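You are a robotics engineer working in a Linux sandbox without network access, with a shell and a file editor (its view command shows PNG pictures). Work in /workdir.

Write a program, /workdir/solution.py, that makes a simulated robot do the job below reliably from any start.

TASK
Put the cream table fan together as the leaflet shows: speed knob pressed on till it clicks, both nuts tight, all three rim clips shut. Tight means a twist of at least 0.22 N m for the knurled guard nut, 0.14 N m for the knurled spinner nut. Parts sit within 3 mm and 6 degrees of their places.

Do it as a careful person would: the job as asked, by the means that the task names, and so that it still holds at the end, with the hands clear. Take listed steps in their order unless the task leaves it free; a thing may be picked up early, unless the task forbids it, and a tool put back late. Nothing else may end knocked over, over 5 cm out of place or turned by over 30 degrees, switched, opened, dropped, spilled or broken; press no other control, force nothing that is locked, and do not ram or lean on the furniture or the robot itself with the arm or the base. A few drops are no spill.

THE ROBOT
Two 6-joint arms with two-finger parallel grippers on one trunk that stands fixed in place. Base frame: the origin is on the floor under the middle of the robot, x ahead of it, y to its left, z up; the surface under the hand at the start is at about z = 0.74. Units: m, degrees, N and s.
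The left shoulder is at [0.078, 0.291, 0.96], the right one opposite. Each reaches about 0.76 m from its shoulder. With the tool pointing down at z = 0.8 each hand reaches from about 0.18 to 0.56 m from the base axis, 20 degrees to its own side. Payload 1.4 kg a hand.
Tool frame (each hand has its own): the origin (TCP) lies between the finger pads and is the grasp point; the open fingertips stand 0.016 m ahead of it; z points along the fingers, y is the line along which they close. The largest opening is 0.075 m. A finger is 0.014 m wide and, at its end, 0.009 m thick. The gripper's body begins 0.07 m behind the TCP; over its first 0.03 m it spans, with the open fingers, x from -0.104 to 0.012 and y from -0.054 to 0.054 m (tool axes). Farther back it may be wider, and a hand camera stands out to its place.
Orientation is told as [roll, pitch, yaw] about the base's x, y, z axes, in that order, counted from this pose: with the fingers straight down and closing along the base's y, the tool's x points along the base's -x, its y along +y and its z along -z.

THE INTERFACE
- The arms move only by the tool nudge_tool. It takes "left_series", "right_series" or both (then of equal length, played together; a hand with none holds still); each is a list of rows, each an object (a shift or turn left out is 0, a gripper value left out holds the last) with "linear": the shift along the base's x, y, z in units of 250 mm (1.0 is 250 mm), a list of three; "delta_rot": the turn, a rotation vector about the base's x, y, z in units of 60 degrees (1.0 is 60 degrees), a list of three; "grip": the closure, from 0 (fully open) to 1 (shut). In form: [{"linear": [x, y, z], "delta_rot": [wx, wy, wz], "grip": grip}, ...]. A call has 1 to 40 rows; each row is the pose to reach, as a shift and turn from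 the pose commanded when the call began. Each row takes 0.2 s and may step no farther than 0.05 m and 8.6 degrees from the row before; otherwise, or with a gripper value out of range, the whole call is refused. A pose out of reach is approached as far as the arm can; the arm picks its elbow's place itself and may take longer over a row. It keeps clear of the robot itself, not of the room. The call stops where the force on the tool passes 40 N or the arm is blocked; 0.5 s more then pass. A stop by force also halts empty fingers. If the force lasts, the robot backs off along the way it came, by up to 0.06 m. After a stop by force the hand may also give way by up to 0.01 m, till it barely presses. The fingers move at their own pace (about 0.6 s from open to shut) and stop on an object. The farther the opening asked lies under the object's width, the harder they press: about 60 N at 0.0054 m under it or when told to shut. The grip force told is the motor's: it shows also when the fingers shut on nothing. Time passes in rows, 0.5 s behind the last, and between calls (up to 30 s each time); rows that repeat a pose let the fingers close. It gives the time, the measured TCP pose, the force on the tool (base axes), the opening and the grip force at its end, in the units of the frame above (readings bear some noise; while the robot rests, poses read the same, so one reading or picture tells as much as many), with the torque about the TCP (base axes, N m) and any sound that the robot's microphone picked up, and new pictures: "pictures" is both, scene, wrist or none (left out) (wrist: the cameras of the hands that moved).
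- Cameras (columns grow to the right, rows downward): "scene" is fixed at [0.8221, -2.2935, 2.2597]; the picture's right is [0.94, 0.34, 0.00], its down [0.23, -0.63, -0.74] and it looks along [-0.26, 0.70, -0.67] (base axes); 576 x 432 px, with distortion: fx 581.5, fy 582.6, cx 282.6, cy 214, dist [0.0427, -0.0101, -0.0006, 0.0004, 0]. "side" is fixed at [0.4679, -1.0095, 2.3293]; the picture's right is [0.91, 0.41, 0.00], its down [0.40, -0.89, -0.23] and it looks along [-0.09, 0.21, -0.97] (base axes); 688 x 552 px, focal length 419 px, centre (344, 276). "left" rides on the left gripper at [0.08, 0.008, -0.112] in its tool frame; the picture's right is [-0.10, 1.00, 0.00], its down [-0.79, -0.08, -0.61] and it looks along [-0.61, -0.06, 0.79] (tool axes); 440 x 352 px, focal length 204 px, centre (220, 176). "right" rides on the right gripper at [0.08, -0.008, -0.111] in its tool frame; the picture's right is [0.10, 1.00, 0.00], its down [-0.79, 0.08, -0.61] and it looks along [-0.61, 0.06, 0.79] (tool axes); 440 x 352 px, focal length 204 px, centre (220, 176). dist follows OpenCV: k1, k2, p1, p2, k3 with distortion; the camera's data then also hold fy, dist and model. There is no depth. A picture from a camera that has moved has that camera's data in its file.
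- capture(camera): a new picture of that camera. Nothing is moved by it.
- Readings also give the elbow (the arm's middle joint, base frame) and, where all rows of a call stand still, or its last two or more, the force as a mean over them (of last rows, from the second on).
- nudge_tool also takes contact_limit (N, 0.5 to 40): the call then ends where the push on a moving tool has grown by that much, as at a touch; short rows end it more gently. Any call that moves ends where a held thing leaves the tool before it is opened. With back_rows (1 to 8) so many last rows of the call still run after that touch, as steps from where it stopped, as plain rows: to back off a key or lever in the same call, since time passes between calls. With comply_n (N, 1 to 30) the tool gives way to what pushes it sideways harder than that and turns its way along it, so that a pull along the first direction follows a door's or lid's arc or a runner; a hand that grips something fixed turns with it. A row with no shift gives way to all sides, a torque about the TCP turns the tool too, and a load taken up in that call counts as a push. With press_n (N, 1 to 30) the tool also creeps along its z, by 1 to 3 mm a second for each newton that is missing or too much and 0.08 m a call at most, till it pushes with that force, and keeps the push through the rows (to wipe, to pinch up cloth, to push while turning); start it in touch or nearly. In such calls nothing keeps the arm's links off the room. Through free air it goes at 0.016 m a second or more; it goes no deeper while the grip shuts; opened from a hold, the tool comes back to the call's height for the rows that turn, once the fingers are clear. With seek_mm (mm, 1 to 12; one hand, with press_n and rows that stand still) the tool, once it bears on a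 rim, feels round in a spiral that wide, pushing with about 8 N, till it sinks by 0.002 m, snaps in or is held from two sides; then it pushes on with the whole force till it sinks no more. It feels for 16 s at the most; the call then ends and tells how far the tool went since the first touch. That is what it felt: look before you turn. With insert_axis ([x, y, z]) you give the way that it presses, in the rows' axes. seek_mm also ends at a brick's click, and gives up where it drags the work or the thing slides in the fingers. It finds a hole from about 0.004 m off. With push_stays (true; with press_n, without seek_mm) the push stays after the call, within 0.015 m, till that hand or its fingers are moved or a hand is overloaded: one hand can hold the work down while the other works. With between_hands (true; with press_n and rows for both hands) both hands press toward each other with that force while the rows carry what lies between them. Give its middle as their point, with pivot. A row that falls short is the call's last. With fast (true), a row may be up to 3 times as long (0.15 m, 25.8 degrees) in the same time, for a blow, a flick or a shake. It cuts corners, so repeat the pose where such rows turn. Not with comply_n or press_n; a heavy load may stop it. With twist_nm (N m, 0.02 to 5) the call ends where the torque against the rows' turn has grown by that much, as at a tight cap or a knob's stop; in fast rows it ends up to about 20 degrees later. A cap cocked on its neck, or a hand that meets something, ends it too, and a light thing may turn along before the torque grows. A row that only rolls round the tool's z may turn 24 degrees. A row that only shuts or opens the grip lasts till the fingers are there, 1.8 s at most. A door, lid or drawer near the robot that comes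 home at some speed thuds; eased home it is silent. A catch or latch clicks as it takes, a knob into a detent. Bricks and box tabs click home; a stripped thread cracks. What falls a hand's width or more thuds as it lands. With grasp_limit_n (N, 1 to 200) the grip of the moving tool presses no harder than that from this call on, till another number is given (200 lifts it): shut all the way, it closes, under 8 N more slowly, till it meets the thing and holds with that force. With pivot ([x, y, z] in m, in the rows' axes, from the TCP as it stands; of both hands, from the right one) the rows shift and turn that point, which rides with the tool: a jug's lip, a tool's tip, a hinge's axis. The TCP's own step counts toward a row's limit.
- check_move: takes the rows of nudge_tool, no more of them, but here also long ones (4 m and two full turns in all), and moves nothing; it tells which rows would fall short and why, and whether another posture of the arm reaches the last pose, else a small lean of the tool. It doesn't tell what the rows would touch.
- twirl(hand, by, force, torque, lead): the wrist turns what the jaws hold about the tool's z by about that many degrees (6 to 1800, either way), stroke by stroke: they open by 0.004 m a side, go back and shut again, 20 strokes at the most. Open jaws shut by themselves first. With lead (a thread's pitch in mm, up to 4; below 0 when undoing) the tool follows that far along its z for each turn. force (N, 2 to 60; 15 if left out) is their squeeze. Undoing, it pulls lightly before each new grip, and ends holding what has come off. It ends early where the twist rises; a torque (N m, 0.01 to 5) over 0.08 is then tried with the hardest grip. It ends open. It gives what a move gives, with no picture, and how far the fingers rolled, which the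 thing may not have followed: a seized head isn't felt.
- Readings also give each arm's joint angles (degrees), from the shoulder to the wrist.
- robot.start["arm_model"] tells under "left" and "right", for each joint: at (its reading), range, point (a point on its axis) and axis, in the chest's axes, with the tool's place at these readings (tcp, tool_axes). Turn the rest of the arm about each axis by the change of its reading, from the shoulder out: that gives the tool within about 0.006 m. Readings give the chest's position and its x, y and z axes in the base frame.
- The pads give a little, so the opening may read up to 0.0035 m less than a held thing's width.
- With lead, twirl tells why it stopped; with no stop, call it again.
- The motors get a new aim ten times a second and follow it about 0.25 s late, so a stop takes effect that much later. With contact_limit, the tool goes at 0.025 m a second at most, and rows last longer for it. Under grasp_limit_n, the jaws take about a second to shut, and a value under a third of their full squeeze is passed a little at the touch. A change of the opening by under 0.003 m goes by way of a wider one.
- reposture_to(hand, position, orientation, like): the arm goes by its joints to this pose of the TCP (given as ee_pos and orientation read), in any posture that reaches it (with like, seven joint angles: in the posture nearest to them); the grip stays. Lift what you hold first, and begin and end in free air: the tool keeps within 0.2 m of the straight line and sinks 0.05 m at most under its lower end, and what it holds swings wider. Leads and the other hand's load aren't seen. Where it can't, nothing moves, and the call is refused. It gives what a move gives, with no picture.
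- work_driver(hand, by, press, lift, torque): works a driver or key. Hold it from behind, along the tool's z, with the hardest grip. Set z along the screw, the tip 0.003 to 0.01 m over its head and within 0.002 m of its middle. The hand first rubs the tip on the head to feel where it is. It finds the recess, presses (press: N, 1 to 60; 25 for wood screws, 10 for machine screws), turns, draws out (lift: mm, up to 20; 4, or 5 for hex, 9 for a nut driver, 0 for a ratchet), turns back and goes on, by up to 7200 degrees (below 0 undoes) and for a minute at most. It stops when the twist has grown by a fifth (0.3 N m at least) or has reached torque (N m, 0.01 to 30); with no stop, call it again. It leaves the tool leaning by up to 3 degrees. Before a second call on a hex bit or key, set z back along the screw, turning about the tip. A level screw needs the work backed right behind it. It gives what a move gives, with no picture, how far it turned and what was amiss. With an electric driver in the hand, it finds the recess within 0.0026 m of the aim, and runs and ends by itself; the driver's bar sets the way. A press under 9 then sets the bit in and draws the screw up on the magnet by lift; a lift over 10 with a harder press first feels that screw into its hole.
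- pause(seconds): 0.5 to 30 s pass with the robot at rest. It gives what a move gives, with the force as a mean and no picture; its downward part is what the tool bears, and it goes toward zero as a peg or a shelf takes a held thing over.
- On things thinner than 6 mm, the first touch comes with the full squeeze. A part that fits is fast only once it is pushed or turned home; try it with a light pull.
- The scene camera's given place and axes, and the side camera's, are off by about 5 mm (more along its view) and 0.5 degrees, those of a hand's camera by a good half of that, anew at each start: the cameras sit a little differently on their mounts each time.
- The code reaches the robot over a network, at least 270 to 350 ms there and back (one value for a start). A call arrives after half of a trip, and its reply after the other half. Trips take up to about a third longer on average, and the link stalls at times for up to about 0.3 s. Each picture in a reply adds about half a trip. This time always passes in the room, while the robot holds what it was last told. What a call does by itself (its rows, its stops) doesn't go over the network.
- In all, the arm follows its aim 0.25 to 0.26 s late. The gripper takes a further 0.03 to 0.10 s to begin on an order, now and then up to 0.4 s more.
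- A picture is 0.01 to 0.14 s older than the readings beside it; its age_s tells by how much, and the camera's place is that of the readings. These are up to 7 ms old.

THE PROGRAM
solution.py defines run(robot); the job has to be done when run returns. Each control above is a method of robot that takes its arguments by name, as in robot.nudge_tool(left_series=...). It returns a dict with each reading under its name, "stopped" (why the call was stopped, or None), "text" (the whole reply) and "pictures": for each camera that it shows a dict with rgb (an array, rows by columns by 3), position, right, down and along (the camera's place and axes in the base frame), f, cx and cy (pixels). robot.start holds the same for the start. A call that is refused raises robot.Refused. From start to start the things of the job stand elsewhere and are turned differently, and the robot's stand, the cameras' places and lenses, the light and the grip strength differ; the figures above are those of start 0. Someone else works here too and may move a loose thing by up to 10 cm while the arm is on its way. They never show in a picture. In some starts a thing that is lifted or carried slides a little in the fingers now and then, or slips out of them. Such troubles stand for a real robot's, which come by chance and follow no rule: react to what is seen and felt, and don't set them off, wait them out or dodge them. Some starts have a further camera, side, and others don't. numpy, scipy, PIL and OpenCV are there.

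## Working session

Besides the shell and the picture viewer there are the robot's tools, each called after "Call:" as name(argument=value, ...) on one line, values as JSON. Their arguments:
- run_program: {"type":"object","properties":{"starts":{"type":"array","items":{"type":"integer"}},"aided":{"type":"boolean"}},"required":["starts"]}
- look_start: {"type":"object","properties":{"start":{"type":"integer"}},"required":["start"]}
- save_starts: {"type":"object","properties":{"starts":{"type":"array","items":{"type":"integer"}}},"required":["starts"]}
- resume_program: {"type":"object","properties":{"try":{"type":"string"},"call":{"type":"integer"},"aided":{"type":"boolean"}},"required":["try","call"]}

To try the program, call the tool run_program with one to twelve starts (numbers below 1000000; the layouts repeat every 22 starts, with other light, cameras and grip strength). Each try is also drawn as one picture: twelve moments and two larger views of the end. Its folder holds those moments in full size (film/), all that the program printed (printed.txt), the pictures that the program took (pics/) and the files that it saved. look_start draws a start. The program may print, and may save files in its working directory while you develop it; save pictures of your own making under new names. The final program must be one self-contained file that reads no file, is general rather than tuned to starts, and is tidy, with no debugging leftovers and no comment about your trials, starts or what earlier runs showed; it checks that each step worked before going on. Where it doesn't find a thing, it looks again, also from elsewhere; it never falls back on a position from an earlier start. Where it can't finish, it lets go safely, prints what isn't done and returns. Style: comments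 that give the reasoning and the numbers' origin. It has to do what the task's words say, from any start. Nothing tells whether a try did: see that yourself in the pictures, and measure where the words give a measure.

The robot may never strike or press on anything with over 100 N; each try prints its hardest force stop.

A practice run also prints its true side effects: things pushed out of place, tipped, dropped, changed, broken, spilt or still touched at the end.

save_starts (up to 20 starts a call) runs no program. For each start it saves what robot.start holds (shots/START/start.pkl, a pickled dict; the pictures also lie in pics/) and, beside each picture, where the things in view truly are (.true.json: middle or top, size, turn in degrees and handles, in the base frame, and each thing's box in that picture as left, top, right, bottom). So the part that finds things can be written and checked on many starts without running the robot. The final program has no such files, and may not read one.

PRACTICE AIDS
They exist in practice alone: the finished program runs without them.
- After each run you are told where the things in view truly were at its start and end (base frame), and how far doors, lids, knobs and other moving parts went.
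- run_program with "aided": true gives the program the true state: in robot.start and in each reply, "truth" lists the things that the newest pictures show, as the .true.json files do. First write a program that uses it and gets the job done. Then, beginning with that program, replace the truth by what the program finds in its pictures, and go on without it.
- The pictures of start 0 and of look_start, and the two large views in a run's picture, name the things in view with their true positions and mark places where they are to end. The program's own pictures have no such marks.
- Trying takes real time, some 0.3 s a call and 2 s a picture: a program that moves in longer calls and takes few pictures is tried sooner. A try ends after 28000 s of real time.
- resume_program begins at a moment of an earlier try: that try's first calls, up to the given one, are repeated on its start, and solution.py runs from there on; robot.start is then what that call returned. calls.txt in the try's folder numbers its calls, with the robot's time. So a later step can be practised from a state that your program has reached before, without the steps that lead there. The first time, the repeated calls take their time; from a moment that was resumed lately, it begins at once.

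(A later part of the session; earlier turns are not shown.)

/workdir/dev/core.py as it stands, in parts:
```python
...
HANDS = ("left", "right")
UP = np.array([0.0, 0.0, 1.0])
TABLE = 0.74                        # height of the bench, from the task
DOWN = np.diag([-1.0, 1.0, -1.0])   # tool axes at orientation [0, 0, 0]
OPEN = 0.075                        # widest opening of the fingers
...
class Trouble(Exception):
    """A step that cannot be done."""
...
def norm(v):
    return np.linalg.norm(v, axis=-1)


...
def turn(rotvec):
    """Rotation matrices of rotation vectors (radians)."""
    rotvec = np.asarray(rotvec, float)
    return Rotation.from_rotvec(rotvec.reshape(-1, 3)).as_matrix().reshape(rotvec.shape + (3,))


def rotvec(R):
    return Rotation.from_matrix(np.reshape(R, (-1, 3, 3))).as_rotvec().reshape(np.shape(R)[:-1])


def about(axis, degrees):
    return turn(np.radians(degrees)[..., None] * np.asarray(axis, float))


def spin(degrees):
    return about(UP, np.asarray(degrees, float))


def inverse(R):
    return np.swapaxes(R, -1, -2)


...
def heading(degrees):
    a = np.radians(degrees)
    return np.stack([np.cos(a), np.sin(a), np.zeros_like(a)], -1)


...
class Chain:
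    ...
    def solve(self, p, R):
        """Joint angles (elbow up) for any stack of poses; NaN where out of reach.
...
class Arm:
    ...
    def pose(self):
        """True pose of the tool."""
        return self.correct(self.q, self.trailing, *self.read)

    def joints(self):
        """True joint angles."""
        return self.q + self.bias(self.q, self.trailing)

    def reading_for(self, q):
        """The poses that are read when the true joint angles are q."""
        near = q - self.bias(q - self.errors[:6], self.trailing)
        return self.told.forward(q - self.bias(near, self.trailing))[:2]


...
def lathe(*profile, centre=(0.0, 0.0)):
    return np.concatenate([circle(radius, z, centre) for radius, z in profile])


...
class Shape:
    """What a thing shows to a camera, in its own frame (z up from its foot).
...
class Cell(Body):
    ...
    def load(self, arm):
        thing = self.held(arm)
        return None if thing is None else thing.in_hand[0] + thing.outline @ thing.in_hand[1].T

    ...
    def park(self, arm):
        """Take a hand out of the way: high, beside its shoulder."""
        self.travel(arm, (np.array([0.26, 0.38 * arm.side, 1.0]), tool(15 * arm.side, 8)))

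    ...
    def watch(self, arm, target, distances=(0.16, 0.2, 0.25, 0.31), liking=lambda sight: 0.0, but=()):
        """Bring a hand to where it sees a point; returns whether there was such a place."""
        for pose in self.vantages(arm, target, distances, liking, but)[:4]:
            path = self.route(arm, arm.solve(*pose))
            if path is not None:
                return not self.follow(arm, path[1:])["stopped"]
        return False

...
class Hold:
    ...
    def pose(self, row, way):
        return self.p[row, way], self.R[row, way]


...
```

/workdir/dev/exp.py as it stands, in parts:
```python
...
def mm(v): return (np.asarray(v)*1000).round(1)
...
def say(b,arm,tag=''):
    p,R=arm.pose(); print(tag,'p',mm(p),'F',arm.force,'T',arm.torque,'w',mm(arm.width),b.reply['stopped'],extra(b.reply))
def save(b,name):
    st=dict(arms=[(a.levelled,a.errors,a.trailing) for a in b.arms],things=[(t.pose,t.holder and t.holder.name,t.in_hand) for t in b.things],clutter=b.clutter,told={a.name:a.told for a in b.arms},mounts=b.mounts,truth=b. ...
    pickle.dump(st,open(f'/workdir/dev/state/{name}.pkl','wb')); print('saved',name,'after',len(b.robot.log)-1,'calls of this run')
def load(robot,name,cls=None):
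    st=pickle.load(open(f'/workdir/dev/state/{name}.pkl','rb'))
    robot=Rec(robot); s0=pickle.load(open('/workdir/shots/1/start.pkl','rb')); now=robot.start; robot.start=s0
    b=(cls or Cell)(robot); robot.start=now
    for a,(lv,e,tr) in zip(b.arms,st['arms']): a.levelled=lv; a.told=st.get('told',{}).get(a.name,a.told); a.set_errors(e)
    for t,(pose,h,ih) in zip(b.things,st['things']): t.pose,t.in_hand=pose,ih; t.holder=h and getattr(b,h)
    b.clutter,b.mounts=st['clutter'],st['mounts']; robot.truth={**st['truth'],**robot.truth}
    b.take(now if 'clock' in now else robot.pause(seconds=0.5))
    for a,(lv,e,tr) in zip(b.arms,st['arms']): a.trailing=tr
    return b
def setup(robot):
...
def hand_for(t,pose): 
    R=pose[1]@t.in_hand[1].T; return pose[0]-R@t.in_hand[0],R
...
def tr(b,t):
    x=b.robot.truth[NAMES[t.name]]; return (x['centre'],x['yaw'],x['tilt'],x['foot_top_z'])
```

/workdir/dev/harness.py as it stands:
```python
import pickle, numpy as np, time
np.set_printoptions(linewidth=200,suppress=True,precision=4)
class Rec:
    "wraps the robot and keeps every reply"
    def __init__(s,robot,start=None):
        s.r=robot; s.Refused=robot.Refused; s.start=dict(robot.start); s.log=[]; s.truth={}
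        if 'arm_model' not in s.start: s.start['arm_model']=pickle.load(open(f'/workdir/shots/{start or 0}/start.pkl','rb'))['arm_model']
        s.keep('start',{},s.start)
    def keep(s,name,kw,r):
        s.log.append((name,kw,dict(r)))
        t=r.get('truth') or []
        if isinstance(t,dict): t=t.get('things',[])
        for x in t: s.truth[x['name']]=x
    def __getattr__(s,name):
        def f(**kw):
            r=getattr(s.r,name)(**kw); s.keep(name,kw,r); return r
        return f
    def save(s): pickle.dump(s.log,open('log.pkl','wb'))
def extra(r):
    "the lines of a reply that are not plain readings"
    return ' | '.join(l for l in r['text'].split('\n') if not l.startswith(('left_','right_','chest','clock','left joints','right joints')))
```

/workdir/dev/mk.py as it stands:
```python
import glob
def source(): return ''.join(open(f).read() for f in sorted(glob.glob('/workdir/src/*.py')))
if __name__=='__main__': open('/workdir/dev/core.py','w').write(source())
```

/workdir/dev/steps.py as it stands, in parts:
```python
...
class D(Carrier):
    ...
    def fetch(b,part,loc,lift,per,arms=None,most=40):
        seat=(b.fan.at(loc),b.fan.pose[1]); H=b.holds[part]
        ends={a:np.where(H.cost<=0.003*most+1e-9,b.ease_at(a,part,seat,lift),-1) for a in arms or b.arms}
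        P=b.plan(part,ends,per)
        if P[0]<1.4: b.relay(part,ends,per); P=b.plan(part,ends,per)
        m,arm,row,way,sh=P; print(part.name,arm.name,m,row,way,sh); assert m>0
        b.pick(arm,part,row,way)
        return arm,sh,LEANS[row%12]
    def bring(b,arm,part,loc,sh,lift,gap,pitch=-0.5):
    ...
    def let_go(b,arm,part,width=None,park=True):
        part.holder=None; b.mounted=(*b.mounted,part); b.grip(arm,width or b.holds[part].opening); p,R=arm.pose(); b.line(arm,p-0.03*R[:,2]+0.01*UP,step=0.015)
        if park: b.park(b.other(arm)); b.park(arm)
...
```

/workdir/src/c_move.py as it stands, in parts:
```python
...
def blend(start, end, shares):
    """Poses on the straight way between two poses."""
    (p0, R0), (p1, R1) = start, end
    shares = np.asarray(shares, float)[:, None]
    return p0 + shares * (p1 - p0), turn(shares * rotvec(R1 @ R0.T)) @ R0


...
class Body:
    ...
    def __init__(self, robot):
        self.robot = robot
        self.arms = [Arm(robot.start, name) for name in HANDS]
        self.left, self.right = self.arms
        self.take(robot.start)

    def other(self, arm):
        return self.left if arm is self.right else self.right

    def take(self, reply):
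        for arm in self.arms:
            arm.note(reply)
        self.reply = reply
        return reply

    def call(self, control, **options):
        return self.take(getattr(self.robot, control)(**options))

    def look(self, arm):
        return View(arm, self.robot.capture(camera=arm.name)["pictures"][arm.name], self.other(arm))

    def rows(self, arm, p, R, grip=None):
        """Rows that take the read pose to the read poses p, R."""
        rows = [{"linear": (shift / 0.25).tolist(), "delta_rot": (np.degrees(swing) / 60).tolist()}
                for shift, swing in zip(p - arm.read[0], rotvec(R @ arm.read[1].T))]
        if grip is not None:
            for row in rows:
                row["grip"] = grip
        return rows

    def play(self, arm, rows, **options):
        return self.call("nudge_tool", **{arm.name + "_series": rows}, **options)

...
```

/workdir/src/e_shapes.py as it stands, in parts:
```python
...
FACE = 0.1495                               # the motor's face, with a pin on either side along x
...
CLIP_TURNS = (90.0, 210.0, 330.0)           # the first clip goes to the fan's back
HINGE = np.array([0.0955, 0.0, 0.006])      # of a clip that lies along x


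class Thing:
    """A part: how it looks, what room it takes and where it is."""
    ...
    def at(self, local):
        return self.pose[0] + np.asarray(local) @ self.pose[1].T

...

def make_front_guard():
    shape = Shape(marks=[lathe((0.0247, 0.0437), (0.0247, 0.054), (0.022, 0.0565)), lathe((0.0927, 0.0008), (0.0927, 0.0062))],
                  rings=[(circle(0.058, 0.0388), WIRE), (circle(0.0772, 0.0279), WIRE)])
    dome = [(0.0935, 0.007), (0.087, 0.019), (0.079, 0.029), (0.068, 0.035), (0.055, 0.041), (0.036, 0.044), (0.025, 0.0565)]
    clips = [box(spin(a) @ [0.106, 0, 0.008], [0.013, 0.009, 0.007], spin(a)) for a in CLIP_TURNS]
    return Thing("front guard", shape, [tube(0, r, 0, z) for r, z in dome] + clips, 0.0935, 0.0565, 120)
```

```bash
cd /workdir
tail -1 runs/023_start1/calls.txt; python3 - <<'E'
import pickle
L=pickle.load(open('/workdir/runs/023_start1/log.pkl','rb'))
for i,(n,k,r) in enumerate(L[:60]):
    for x in r.get('truth') or []:
        if x['name']=='blue propeller': print(i,n,k.get('camera'),x['yaw'],x['tilt'],end=' | ')
print()
for i,(n,k,r) in enumerate(L[:20]):
    if 'right_ee_pos' in r: print(i,[a for a in k if 'series' in a],r['left_ee_pos'],r['right_ee_pos'],r['right_orientation'])
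E
```

```text
604 1264.2 s capture
0 start None 38.0 0 | 1 nudge_tool None 38.0 0 | 2 capture right 38.0 0 | 3 nudge_tool None 38.0 0 | 4 nudge_tool None 38.0 0 | 5 nudge_tool None 38.0 0 | 6 nudge_tool None 38.0 0 | 7 nudge_tool None 38.0 0 | 8 capture right 38.0 0 | 9 nudge_tool None 38.0 0 | 10 capture right 38.0 0 | 11 nudge_tool None 38.0 0 | 12 capture right 38.0 0 | 13 nudge_tool None 38.0 0 | 14 capture right 38.0 0 | 15 nudge_tool None 38.0 0 | 16 nudge_tool None 38.0 0 | 17 nudge_tool None 38.0 0 | 18 nudge_tool None 38.0 0 | 19 capture left 38.0 0 | 20 capture right 38.0 0 | 21 nudge_tool None 38.0 0 | 22 nudge_tool None 38.0 0 | 23 nudge_tool None 38.0 0 | 24 capture left 38.0 0 | 25 capture right 38.0 0 | 26 nudge_tool None 38.0 0 | 27 nudge_tool None 38.0 0 | 28 nudge_tool None 38.0 0 | 29 nudge_tool None 38.0 0 | 30 nudge_tool None 38.0 0 | 31 nudge_tool None 38.0 0 | 32 nudge_tool None 38.0 0 | 33 nudge_tool None 38.0 0 | 34 nudge_tool None 38.0 0 | 35 capture left 38.0 0 | 36 capture right 38.0 0 | 37 nudge_tool None 38.0 0 | 38 nudge_tool None 38.0 0 | 39 capture right 38.0 0 | 40 nudge_tool None 38.0 0 | 41 capture right 38.0 0 | 42 nudge_tool None 38.0 0 | 43 nudge_tool None 38.0 0 | 44 nudge_tool None 84.0 0 | 45 nudge_tool None 84.0 0 | 46 nudge_tool None 84.0 0 | 47 nudge_tool None 84.0 0 | 48 nudge_tool None 84.0 0 | 49 capture right 84.0 0 | 50 nudge_tool None 84.0 0 | 51 nudge_tool None 84.0 0 | 52 nudge_tool None 84.0 0 | 53 nudge_tool None 84.0 0 | 54 nudge_tool None 84.0 0 | 55 nudge_tool None 84.0 0 | 56 nudge_tool None 84.0 0 | 57 nudge_tool None 84.0 0 | 58 capture right 84.0 0 | 59 nudge_tool None 84.0 0 | 
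0 [] [0.2624, 0.3776, 1.0007] [0.2741, -0.3792, 1.0093] [-1.1, -11.0, -16.5]
1 ['right_series'] [0.2622, 0.3776, 1.0006] [0.3427, 0.2665, 0.8214] [4.4, -37.9, 38.4]
3 ['right_series'] [0.2622, 0.3776, 1.0006] [0.3395, 0.2678, 0.7868] [4.6, -38.0, 38.4]
4 ['right_series'] [0.2622, 0.3776, 1.0005] [0.3377, 0.2665, 0.773] [4.0, -37.7, 38.7]
5 ['right_series'] [0.2621, 0.3776, 1.0005] [0.3388, 0.2679, 0.7743] [4.3, -37.9, 38.5]
6 ['right_series'] [0.2621, 0.3776, 1.0005] [0.3385, 0.2663, 0.7757] [4.1, -37.5, 38.5]
7 ['right_series'] [0.2621, 0.3776, 1.0005] [0.3393, 0.2668, 0.7742] [4.2, -37.8, 38.4]
9 ['right_series'] [0.262, 0.3776, 1.0005] [0.3398, 0.2678, 0.7777] [4.5, -37.8, 38.4]
11 ['right_series'] [0.262, 0.3776, 1.0005] [0.3396, 0.2631, 0.8125] [4.0, -37.1, 38.6]
13 ['right_series'] [0.2619, 0.3776, 1.0004] [0.4467, -0.0463, 1.0074] [-0.1, -37.6, 77.0]
15 ['right_series'] [0.262, 0.3775, 1.0004] [0.448, -0.0483, 0.9932] [-0.9, -36.5, 77.1]
16 ['right_series'] [0.262, 0.3775, 1.0004] [0.4466, -0.0463, 0.9923] [-1.2, -36.2, 77.8]
17 ['right_series'] [0.2619, 0.3775, 1.0004] [0.4457, -0.0465, 0.9775] [-0.8, -35.9, 77.5]
18 ['left_series'] [0.3509, -0.0153, 1.0274] [0.4455, -0.0464, 0.9778] [-0.8, -36.0, 77.6]
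```

```bash
cd /workdir && python3 - <<'E'
import sys; sys.path.insert(0,'dev')
from exp import *
L=pickle.load(open('runs/008_start1/log.pkl','rb'))[:56]+pickle.load(open('runs/016_start1/log.pkl','rb'))[1:]
def rd(r,h): return np.array(r[h+'_ee_pos']),Rotation.from_euler('xyz',r[h+'_orientation'],degrees=True).as_matrix()@DOWN
aim={h:rd(L[0][2],h) for h in HANDS}; out=[]
for i,(n,k,r) in enumerate(L):
    if n!='nudge_tool': continue
    for h in HANDS:
        if h+'_series' in k:
            row=k[h+'_series'][-1]; aim[h]=(aim[h][0]+0.25*np.array(row.get('linear',[0,0,0])),turn(np.radians(60*np.array(row.get('delta_rot',[0,0,0.]))))@aim[h][1])
            p,R=rd(r,h)
            if r['stopped']: aim[h]=(p,R); print('STOP',i)
            if i%4==0: out.append(f"{i}{h[0]} {mm(aim[h][0]-p)} {np.degrees(rotvec(aim[h][1]@R.T)).round(1)}")
print('\n'.join(' | '.join(out[i:i+3]) for i in range(0,len(out),3)))
print(L[3][2]['text'])
E
```

```text
4l [-1.7 -1.7  1. ] [-0.1 -0.2 -0.2] | 8l [ 1.2  1.  -0.7] [-0.1  0.   0.4] | 12l [-0.6 -0.5 -1.4] [ 0.4 -0.1 -0.2]
16l [-0.2 -0.4  0.9] [-0.4 -0.2 -0.2] | 20l [ 0.2 -0.1  0.8] [-0.2 -0.5 -0.2] | 24l [-1.1  1.   0.4] [-0.2  0.2 -0. ]
28l [-1.3  0.1  0.3] [-0.1  0.3 -0.2] | 56r [ 0.7  1.4 -1.4] [ 0.2 -0.   0.3] | 68r [3.1 2.9 5.1] [ 1.  -1.1  0. ]
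72r [4.2 1.3 5.9] [ 0.8 -1.3  0.4] | 80r [4.4 2.  4.1] [ 1.  -0.9  0.3] | 84r [-0.4 -0.1 -3.1] [-0.3  0.3 -0.2]
88l [ 0.6 -1.8 -2.1] [-0.2 -0.1 -0.2] | 92l [-0.5 -0.6 -2.1] [-0.2  0.   0.1] | 96l [0.9 0.1 1.5] [-0.  -0.3 -0. ]
100l [0.7 0.1 2.7] [-0.3 -0.5  0.4] | 104l [2.6 1.3 2.5] [ 0.2 -0.5  0.2] | 108r [1.9 1.5 6.1] [ 0.8 -0.5 -0.3]
112r [ 1.7 -0.8  2.1] [ 0.   0.  -0.1] | 116r [-0.3 -1.8  1.2] [-0.   0.2 -0.1] | 120l [ 0.3 -1.2 -2.1] [-0.1 -0.1 -0.5]
124r [0.5 0.4 3.7] [ 0.2 -0.5  0.2] | 128r [ 1.3 -1.9 -0.2] [-0.2 -0.1 -0.2] | 132r [0.5 0.7 4.3] [ 0.  -0.6  0.2]
136r [ 0.2  0.  -2.8] [-0.2  0.1 -0.2] | 140l [-1.5  0.6 -0.5] [0.1 0.3 0.5] | 144r [ 1.5 -0.8 -0.9] [-0.3  0.1  0. ]
148r [ 0.2 -0.4  1.2] [-0.1 -0.1  0. ] | 152r [ 1.3 -1.8 -1.5] [ 0.2  0.1 -0.2] | 156r [0.8 0.2 3.2] [ 0.3 -0.4 -0. ]
160r [ 1.2 -1.3 -1.4] [-0.2  0.5  0.2] | 164r [ 0.8 -0.5  3.3] [ 0.3 -0.7  0. ] | 168r [-0.2  0.7 -0.6] [-0.2 -0.  -0.1]
172r [ 1.3 -0.3 -1.6] [-0.1  0.1  0.1] | 176r [ 1.4 -0.1 -0.8] [-0.1  0.3 -0.1] | 180r [-0.1 -0.5 -2.7] [-0.6  0.2 -0.1]
184r [-0.2 -1.1 -1. ] [-0.1  0.2 -0.1] | 188r [ 0.7 -0.9 -1.2] [-0.2  0.2  0.2] | 192r [ 1.1  0.2 -1.2] [-0.1 -0.  -0.3]
196r [ 1.  -0.9 -0.1] [-0.  -0.1 -0. ] | 200r [ 0.7 -1.1 -1.7] [-0.3  0.1  0.1] | 204r [-0.8 -0.   1.1] [ 0.1 -0.5 -0.1]
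208r [-2.2  1.9  2. ] [-0.   0.2 -0.3] | 212r [ 0.9 -0.9 -1.2] [0.2 0.2 0.3] | 220r [-0.2  0.  -1.4] [-0.1  0.3 -0. ]
224r [0.1 0.6 2.4] [-0.1 -0.2 -0.3]
taken
```

```bash
cd /workdir && python3 - <<'E'
s=open('src/c_move.py').read()
i=s.index("    def rows(self")
s=s[:i]+'''    def play(self, arm, p, R, width=None, **options):
        """Command a series of poses, given as they are read."""
        rows = [{"linear": (shift / 0.25).tolist(), "delta_rot": (np.degrees(swing) / 60).tolist()}
                for shift, swing in zip(p - arm.aim[0], rotvec(R @ arm.aim[1].T))]
        if width is not None:
            for row in rows:
                row["grip"] = float(np.clip(1 - width / OPEN, 0, 1))
        reply = self.call("nudge_tool", **{arm.name + "_series": rows}, **options)
        # After a stop or a press the robot goes on from where the hand is.
        arm.aim = arm.read if reply["stopped"] or "press_n" in options else (p[-1], R[-1])
        return reply

    def stay(self, arm, rows, **options):
        """Play rows that stand still."""
        return self.play(arm, np.array([arm.aim[0]] * rows), np.array([arm.aim[1]] * rows), **options)

    def lag(self, arm):
        """The shift and turn by which the command lies beyond the hand."""
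        return arm.aim[0] - arm.read[0], arm.aim[1] @ arm.read[1].T

    def follow(self, arm, path, lead=(np.zeros(3), np.eye(3)), step=0.035, swing=7.5, **options):
        """Follow a dense path of true joint angles, easing in and out; returns the last reply.

        lead: a shift and turn by which the command is to run ahead of the path."""
        p, R = arm.reading_for(path)
        p, R = np.r_[[arm.aim[0]], p + lead[0]], np.r_[[arm.aim[1]], lead[1] @ R]
        cost = np.maximum(norm(np.diff(p, axis=0)) / step, np.degrees(norm(rotvec(R[1:] @ inverse(R[:-1])))) / swing)
        cost = np.r_[0, np.cumsum(cost + 1e-9)]
        count = int(np.ceil(cost[-1])) + 1
        pace = np.r_[0.5, np.ones(count - 2), 0.5] if count > 2 else np.array([0.5, 0.5])
        places = np.interp(np.cumsum(pace) / pace.sum() * cost[-1], cost, np.arange(len(cost)))
        poses = [blend((p[k], R[k]), (p[k + 1], R[k + 1]), [place - k])
                 for place, k in zip(places, np.minimum(places.astype(int), len(p) - 2))]
        p, R = (np.concatenate(part + part[-1:]) for part in zip(*poses))
        for first in range(0, len(p), 40):
            reply = self.play(arm, p[first:first + 40], R[first:first + 40], **options)
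            if reply["stopped"]:
                break
        return reply

    def trace(self, arm, p, R, **options):
        """Go through a dense series of true poses."""
        path = arm.solve(p, R)
        if np.isnan(path).any():
            raise Trouble(f"the {arm.name} hand cannot reach {np.round(p[-1], 3)}")
        return self.follow(arm, path, **options)

    def line(self, arm, p, R=None, **options):
        """Go straight to a true pose."""
        start = arm.pose()
        return self.trace(arm, *blend(start, (p, start[1] if R is None else R), np.linspace(0, 1, 11)[1:]), **options)

    def settle(self, arm, p, R, within=0.0006, tries=6):
        """Work off what the joints' friction leaves undone of a small move; returns what is left."""
        for _ in range(tries):
            now = arm.pose()
            if norm(p - now[0]) < within and np.degrees(norm(rotvec(R @ now[1].T))) < 1000 * within:
                break
            self.line(arm, p, R, lead=self.lag(arm), step=0.01, swing=4)
        return norm(p - arm.pose()[0])

    def lean_on(self, arm, shift=np.zeros(3)):
        """Put the command so far beyond the hand; the soft arm then pushes with about 0.6 N per mm."""
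        return self.follow(arm, arm.joints()[None], lead=(shift, np.eye(3)), step=0.004)

    def grip(self, arm, width, force=200.0):
        """Open the fingers to a width, or shut them (width 0) with a force."""
        return self.stay(arm, 3, width=width, grasp_limit_n=force)
'''
s=s.replace('''        self.take(robot.start)

    def other''','''        self.take(robot.start)
        for arm in self.arms:
            arm.aim = arm.read      # the pose commanded last, from which a call's rows count

    def other''')
open('src/c_move.py','w').write(s)
s=open('src/e_shapes.py').read()
s=s.replace('''def make_front_guard():
    shape = Shape(marks=[lathe((0.0247, 0.0437), (0.0247, 0.054), (0.022, 0.0565)), lathe((0.0927, 0.0008), (0.0927, 0.0062))],''','''def clip_at(bearing, angle):
    """Corners of a clip's tab; at an angle of 0 it hangs down, shut."""
    return (HINGE + TAB @ about([0, -1, 0], angle).T) @ spin(bearing).T


def make_front_guard():
    shape = Shape(marks=[lathe((0.0247, 0.0437), (0.0247, 0.054), (0.022, 0.0565)), lathe((0.0927, 0.0008), (0.0927, 0.0062))]
                  + [clip_at(a, CLIP_OPEN) for a in CLIP_TURNS],''')
s=s.replace('''# of a clip that lies along x
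''','''# of a clip that lies along x
TAB = np.array([[x, y, z] for x in (-0.001, 0.001) for y in (-0.0085, 0.0085) for z in (-0.02, 0.002)])     # shut, from the hinge
CLIP_OPEN = 110.0
''')
open('src/e_shapes.py','w').write(s)
s=open('dev/exp.py').read()
s=s.replace("for a,(lv,e,tr) in zip(b.arms,st['arms']): a.trailing=tr\n","for a,(lv,e,tr) in zip(b.arms,st['arms']): a.trailing=tr; a.aim=a.read\n")
open('dev/exp.py','w').write(s)
E
python3 dev/mk.py
cat > solution.py <<'E'
import sys
sys.path.insert(0,'/workdir/dev')
from steps import *
def run(robot):
    b=start(robot,'sp1')
    try: go(b)
    finally: b.robot.save()
def go(b):
    g=b.front; arm=b.right; print(tr(b,b.spinner),tr(b,b.fan))
    p,R=arm.pose(); b.line(arm,p-0.03*R[:,2]+0.015*UP,step=0.015); b.park(arm)
    b.fan.pose[0][2]=TABLE
    for t,z in ((b.rear,FACE),(b.nut,.151),(b.propeller,.169),(b.spinner,.1945)): t.pose=(b.fan.at([0,0,z]),t.pose[1])
    arm,sh,lean=b.fetch(g,[0,0,0.1815],0.05,120); print(arm.name,lean)
    seat=b.bring(arm,g,[0,0,0.1815],sh,0.045,0.012,-0.5)
    for h in (0.008,0.004,0.002,0,-0.002,-0.004):
        b.line(arm,*b.hand_for(g,seat(h)),lead=b.lag(arm),step=0.002); say(b,arm,'down'); print(mm(g.p-b.fan.p),tr(b,g))
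    b.lean_on(arm); b.let_go(arm,g,park=False); print(tr(b,g))
    b.park(b.other(arm)); b.park(arm); g.pose=seat(0); save(b,'f1')
    for a,c in ((b.left,210),(b.right,210),(b.right,330)):
        t=g.at(spin(c)@[0.1,0,0])
        for s in (1,-1):
            tang=heading(g.yaw+c+90*s)
            print(b.watch(a,t,distances=(0.11,0.13,0.16),liking=lambda v:2*(v@tang),but=[g,b.rear])); b.look(a)
        b.park(a)
E
```

```text
(no output)
```

Call:
resume_program(try="023_start1", call=604, aided=true)

```text
start 1: the program ran to its end; ended at 1385 s after 60 calls; force stops 0; side effects: none; picture: runs/024_start1/film.png
truly, at the start (base frame, m): cream table fan middle [0.429, -0.07, 0.841], turned -42.0 degrees; rear guard middle [0.563, -0.206, 0.757], turned -38.0 degrees; blue propeller middle [0.67, -0.009, 0.753], turned 39.0 degrees; front guard middle [0.289, 0.08, 0.768], turned -35.0 degrees; speed knob middle [0.462, 0.11, 0.749], turned 54.0 degrees; knurled guard nut middle [0.514, 0.054, 0.747], turned 136.0 degrees; knurled spinner nut middle [0.354, 0.254, 0.749], turned -148.0 degrees; back rim clip middle [0.349, 0.164, 0.748], turned to 110.0 degrees (shut 0.0, open 110.0); right rim clip middle [0.332, -0.014, 0.748], turned to 110.0 degrees (shut 0.0, open 110.0); left rim clip middle [0.186, 0.09, 0.748], turned to 110.0 degrees (shut 0.0, open 110.0); red plug middle [0.288, 0.285, 0.746], turned -45.0 degrees; red test lead middle [0.181, 0.207, 0.742]; red plug middle [0.26, 0.314, 0.746], turned -45.0 degrees; yellow plug middle [0.232, 0.342, 0.746], turned -45.0 degrees; yellow test lead middle [0.124, 0.263, 0.742]; red plug middle [0.175, 0.398, 0.746], turned -45.0 degrees
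truly, at the end (base frame, m): cream table fan middle [0.429, -0.069, 0.841], turned -43.0 degrees; rear guard middle [0.449, -0.047, 0.907], turned -41.0 degrees; blue propeller middle [0.452, -0.043, 0.922], turned 90.0 degrees; front guard middle [0.449, -0.046, 0.949], turned -43.0 degrees; speed knob middle [0.462, 0.11, 0.749], turned 54.0 degrees; knurled guard nut middle [0.449, -0.047, 0.899], turned 112.0 degrees; knurled spinner nut middle [0.449, -0.047, 0.945], turned -61.0 degrees; yellow plug middle [0.232, 0.342, 0.746], turned -45.0 degrees; yellow plug middle [0.203, 0.37, 0.746], turned -45.0 degrees; red plug middle [0.175, 0.398, 0.746], turned -45.0 degrees; yellow test lead middle [0.124, 0.263, 0.742]; right rim clip middle [0.479, -0.145, 0.929], turned to 109.9 degrees (shut 0.0, open 110.0); red test lead middle [0.181, 0.207, 0.742]; left rim clip middle [0.348, -0.023, 0.929], turned to 109.9 degrees (shut 0.0, open 110.0); back rim clip middle [0.519, 0.029, 0.929], turned to 109.9 degrees (shut 0.0, open 110.0)
truly, parts that move: back rim clip turns from 0 (shut) to 110 (open) degrees: 110 at the start, 109.9 to 110 on the way, 109.9 at the end; right rim clip turns from 0 (shut) to 110 (open) degrees: 110 at the start, 109.9 to 110 on the way, 109.9 at the end; left rim clip turns from 0 (shut) to 110 (open) degrees: 110 at the start, 109.9 to 110 on the way, 109.9 at the end
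([0.449, -0.047, 0.945], -61.0, 0, [0.935, 0.954]) ([0.429, -0.069, 0.841], -43.0, 0, [0.74, 0.943])
front guard right 2.2600000000000002 6 9 0.0
 refit front guard [-0.9 -1.3  0.8] yaw -36.6 tilt 0.0 0.78 452 [0.1 0.1 0.2]
gripped p [283.7  73.  802.9] F [0.2 0.9 1.3] T [ 0.01  0.03 -0.02] w 48.7 None 
moved by grip [0. 2. 0.]
 refit front guard [-0.2  4.6 -0.4] yaw -36.1 tilt 0.3 0.58 391 [0.1 0.2 0.1]
right 30.0
 refit front guard [ 0.4 -1.1  0.3] yaw -43.5 tilt 0.7 0.61 415 [0.1 0.1 0.1]
watch True
 head [0.5 1.3 0.9] -44.0 0.49 387
 refit front guard [-0.7 -1.   0.1] yaw -44.2 tilt 2.2 0.65 780 [0.1 0.1 0.1]
0.0007512935753816228 [-0.5 -0.4 11.4]
 head [-0.2  0.1  0.2] -44.0 0.47 355
 refit front guard [ 0.3 -0.3 -0.3] yaw -43.9 tilt 0.3 0.66 794 [0.1 0.1 0.1]
0.0008010476195926502 [ 0.2  0.8 12.5]
down p [439.4 -57.1 994.5] F [ 1.  -0.1 -0.2] T [-0.02  0.   -0.01] w 48.7 None 
[ -0.5   1.1 190.9] ([0.448, -0.046, 0.961], -43.0, 0, [0.932, 0.989])
down p [439.8 -58.1 989.5] F [-0.4  0.  -0.1] T [ 0.02 -0.02 -0.01] w 48.7 None 
[ -0.1  -0.2 185.9] ([0.448, -0.047, 0.956], -43.0, 1, [0.926, 0.985])
down p [440.2 -57.6 985.7] F [ 0.4 -0.6 -0.8] T [ 0.   -0.01  0.02] w 48.7 None 
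[  0.3   0.3 182.1] ([0.448, -0.046, 0.951], -43.0, 1, [0.922, 0.981])
down p [440.2 -57.6 985.2] F [ 0.3  0.4 -0.1] T [ 0.01 -0.03 -0.03] w 48.7 None 
[  0.2   0.3 181.6] ([0.448, -0.046, 0.951], -43.0, 1, [0.922, 0.98])
down p [440.7 -57.4 983.1] F [ 0.3 -0.6  0. ] T [ 0.02 -0.02 -0.02] w 48.7 None 
[  0.8   0.9 179.6] ([0.449, -0.046, 0.949], -43.0, 0, [0.921, 0.977])
down p [440.5 -57.4 983. ] F [1.  0.7 1.7] T [ 0.06  0.12 -0.01] w 48.7 None 
[  0.8   1.  179.5] ([0.449, -0.046, 0.949], -43.0, 0, [0.921, 0.977])
([0.449, -0.046, 0.949], -43.0, 0, [0.921, 0.977])
saved f1 after 45 calls of this run
True
True
True
True
True
True
```

```bash
cd /workdir && head -20 runs/024_start1/printed.txt | cut -c1-190; ls runs/024_start1/pics/*.png | xargs -n1 basename | tr '\n' ' '
```

```text
([0.449, -0.047, 0.945], -61.0, 0, [0.935, 0.954]) ([0.429, -0.069, 0.841], -43.0, 0, [0.74, 0.943])
front guard right 2.2600000000000002 6 9 0.0
 refit front guard [-0.9 -1.3  0.8] yaw -36.6 tilt 0.0 0.78 452 [0.1 0.1 0.2]
gripped p [283.7  73.  802.9] F [0.2 0.9 1.3] T [ 0.01  0.03 -0.02] w 48.7 None 
moved by grip [0. 2. 0.]
 refit front guard [-0.2  4.6 -0.4] yaw -36.1 tilt 0.3 0.58 391 [0.1 0.2 0.1]
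right 30.0
 refit front guard [ 0.4 -1.1  0.3] yaw -43.5 tilt 0.7 0.61 415 [0.1 0.1 0.1]
watch True
 head [0.5 1.3 0.9] -44.0 0.49 387
 refit front guard [-0.7 -1.   0.1] yaw -44.2 tilt 2.2 0.65 780 [0.1 0.1 0.1]
0.0007512935753816228 [-0.5 -0.4 11.4]
 head [-0.2  0.1  0.2] -44.0 0.47 355
 refit front guard [ 0.3 -0.3 -0.3] yaw -43.9 tilt 0.3 0.66 794 [0.1 0.1 0.1]
0.0008010476195926502 [ 0.2  0.8 12.5]
down p [439.4 -57.1 994.5] F [ 1.  -0.1 -0.2] T [-0.02  0.   -0.01] w 48.7 None 
[ -0.5   1.1 190.9] ([0.448, -0.046, 0.961], -43.0, 0, [0.932, 0.989])
down p [439.8 -58.1 989.5] F [-0.4  0.  -0.1] T [ 0.02 -0.02 -0.01] w 48.7 None 
[ -0.1  -0.2 185.9] ([0.448, -0.047, 0.956], -43.0, 1, [0.926, 0.985])
down p [440.2 -57.6 985.7] F [ 0.4 -0.6 -0.8] T [ 0.   -0.01  0.02] w 48.7 None 
669_right.png 673_right.png 677_right.png 679_right.png 681_right.png 683_right.png 688_left.png 689_right.png 696_left.png 697_right.png 717_left.png 719_left.png 722_right.png 724_right.png 727_right.png 730_right.png 
```

```bash
cd /workdir && ls && ls src dev runs && wc -l src/*.py dev/*.py
```

```text
dev
pics
runs
shots
solution.py
src
start0
dev:
__pycache__
calposes.pkl
core.py
crop.py
exp.py
fitkin.py
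harness.py
kin.py
lib.py
meas.py
mk.py
mont.py
offline.py
rect.py
sfm.py
state
steps.py
survey.py

runs:
003_start0
004_start0
005_start1
005_start2
006_start1
007_start1
008_start1
009_start1
010_start1
011_start1
012_start1
013_start1
014_start1
015_start1
016_start1
017_start1
018_start1
019_start1
020_start1
021_start1
022_start1
023_start1
024_start1

src:
a_base.py
b_calib.py
c_move.py
d_fit.py
e_shapes.py
f_plan.py
h_carry.py
   277 src/a_base.py
   193 src/b_calib.py
   162 src/c_move.py
   173 src/d_fit.py
   111 src/e_shapes.py
   164 src/f_plan.py
    96 src/h_carry.py
  1176 dev/core.py
    10 dev/crop.py
    98 dev/exp.py
    44 dev/fitkin.py
    21 dev/harness.py
    34 dev/kin.py
    39 dev/lib.py
    36 dev/meas.py
     3 dev/mk.py
    13 dev/mont.py
    19 dev/offline.py
    48 dev/rect.py
    76 dev/sfm.py
   101 dev/steps.py
    30 dev/survey.py
  2924 total
```

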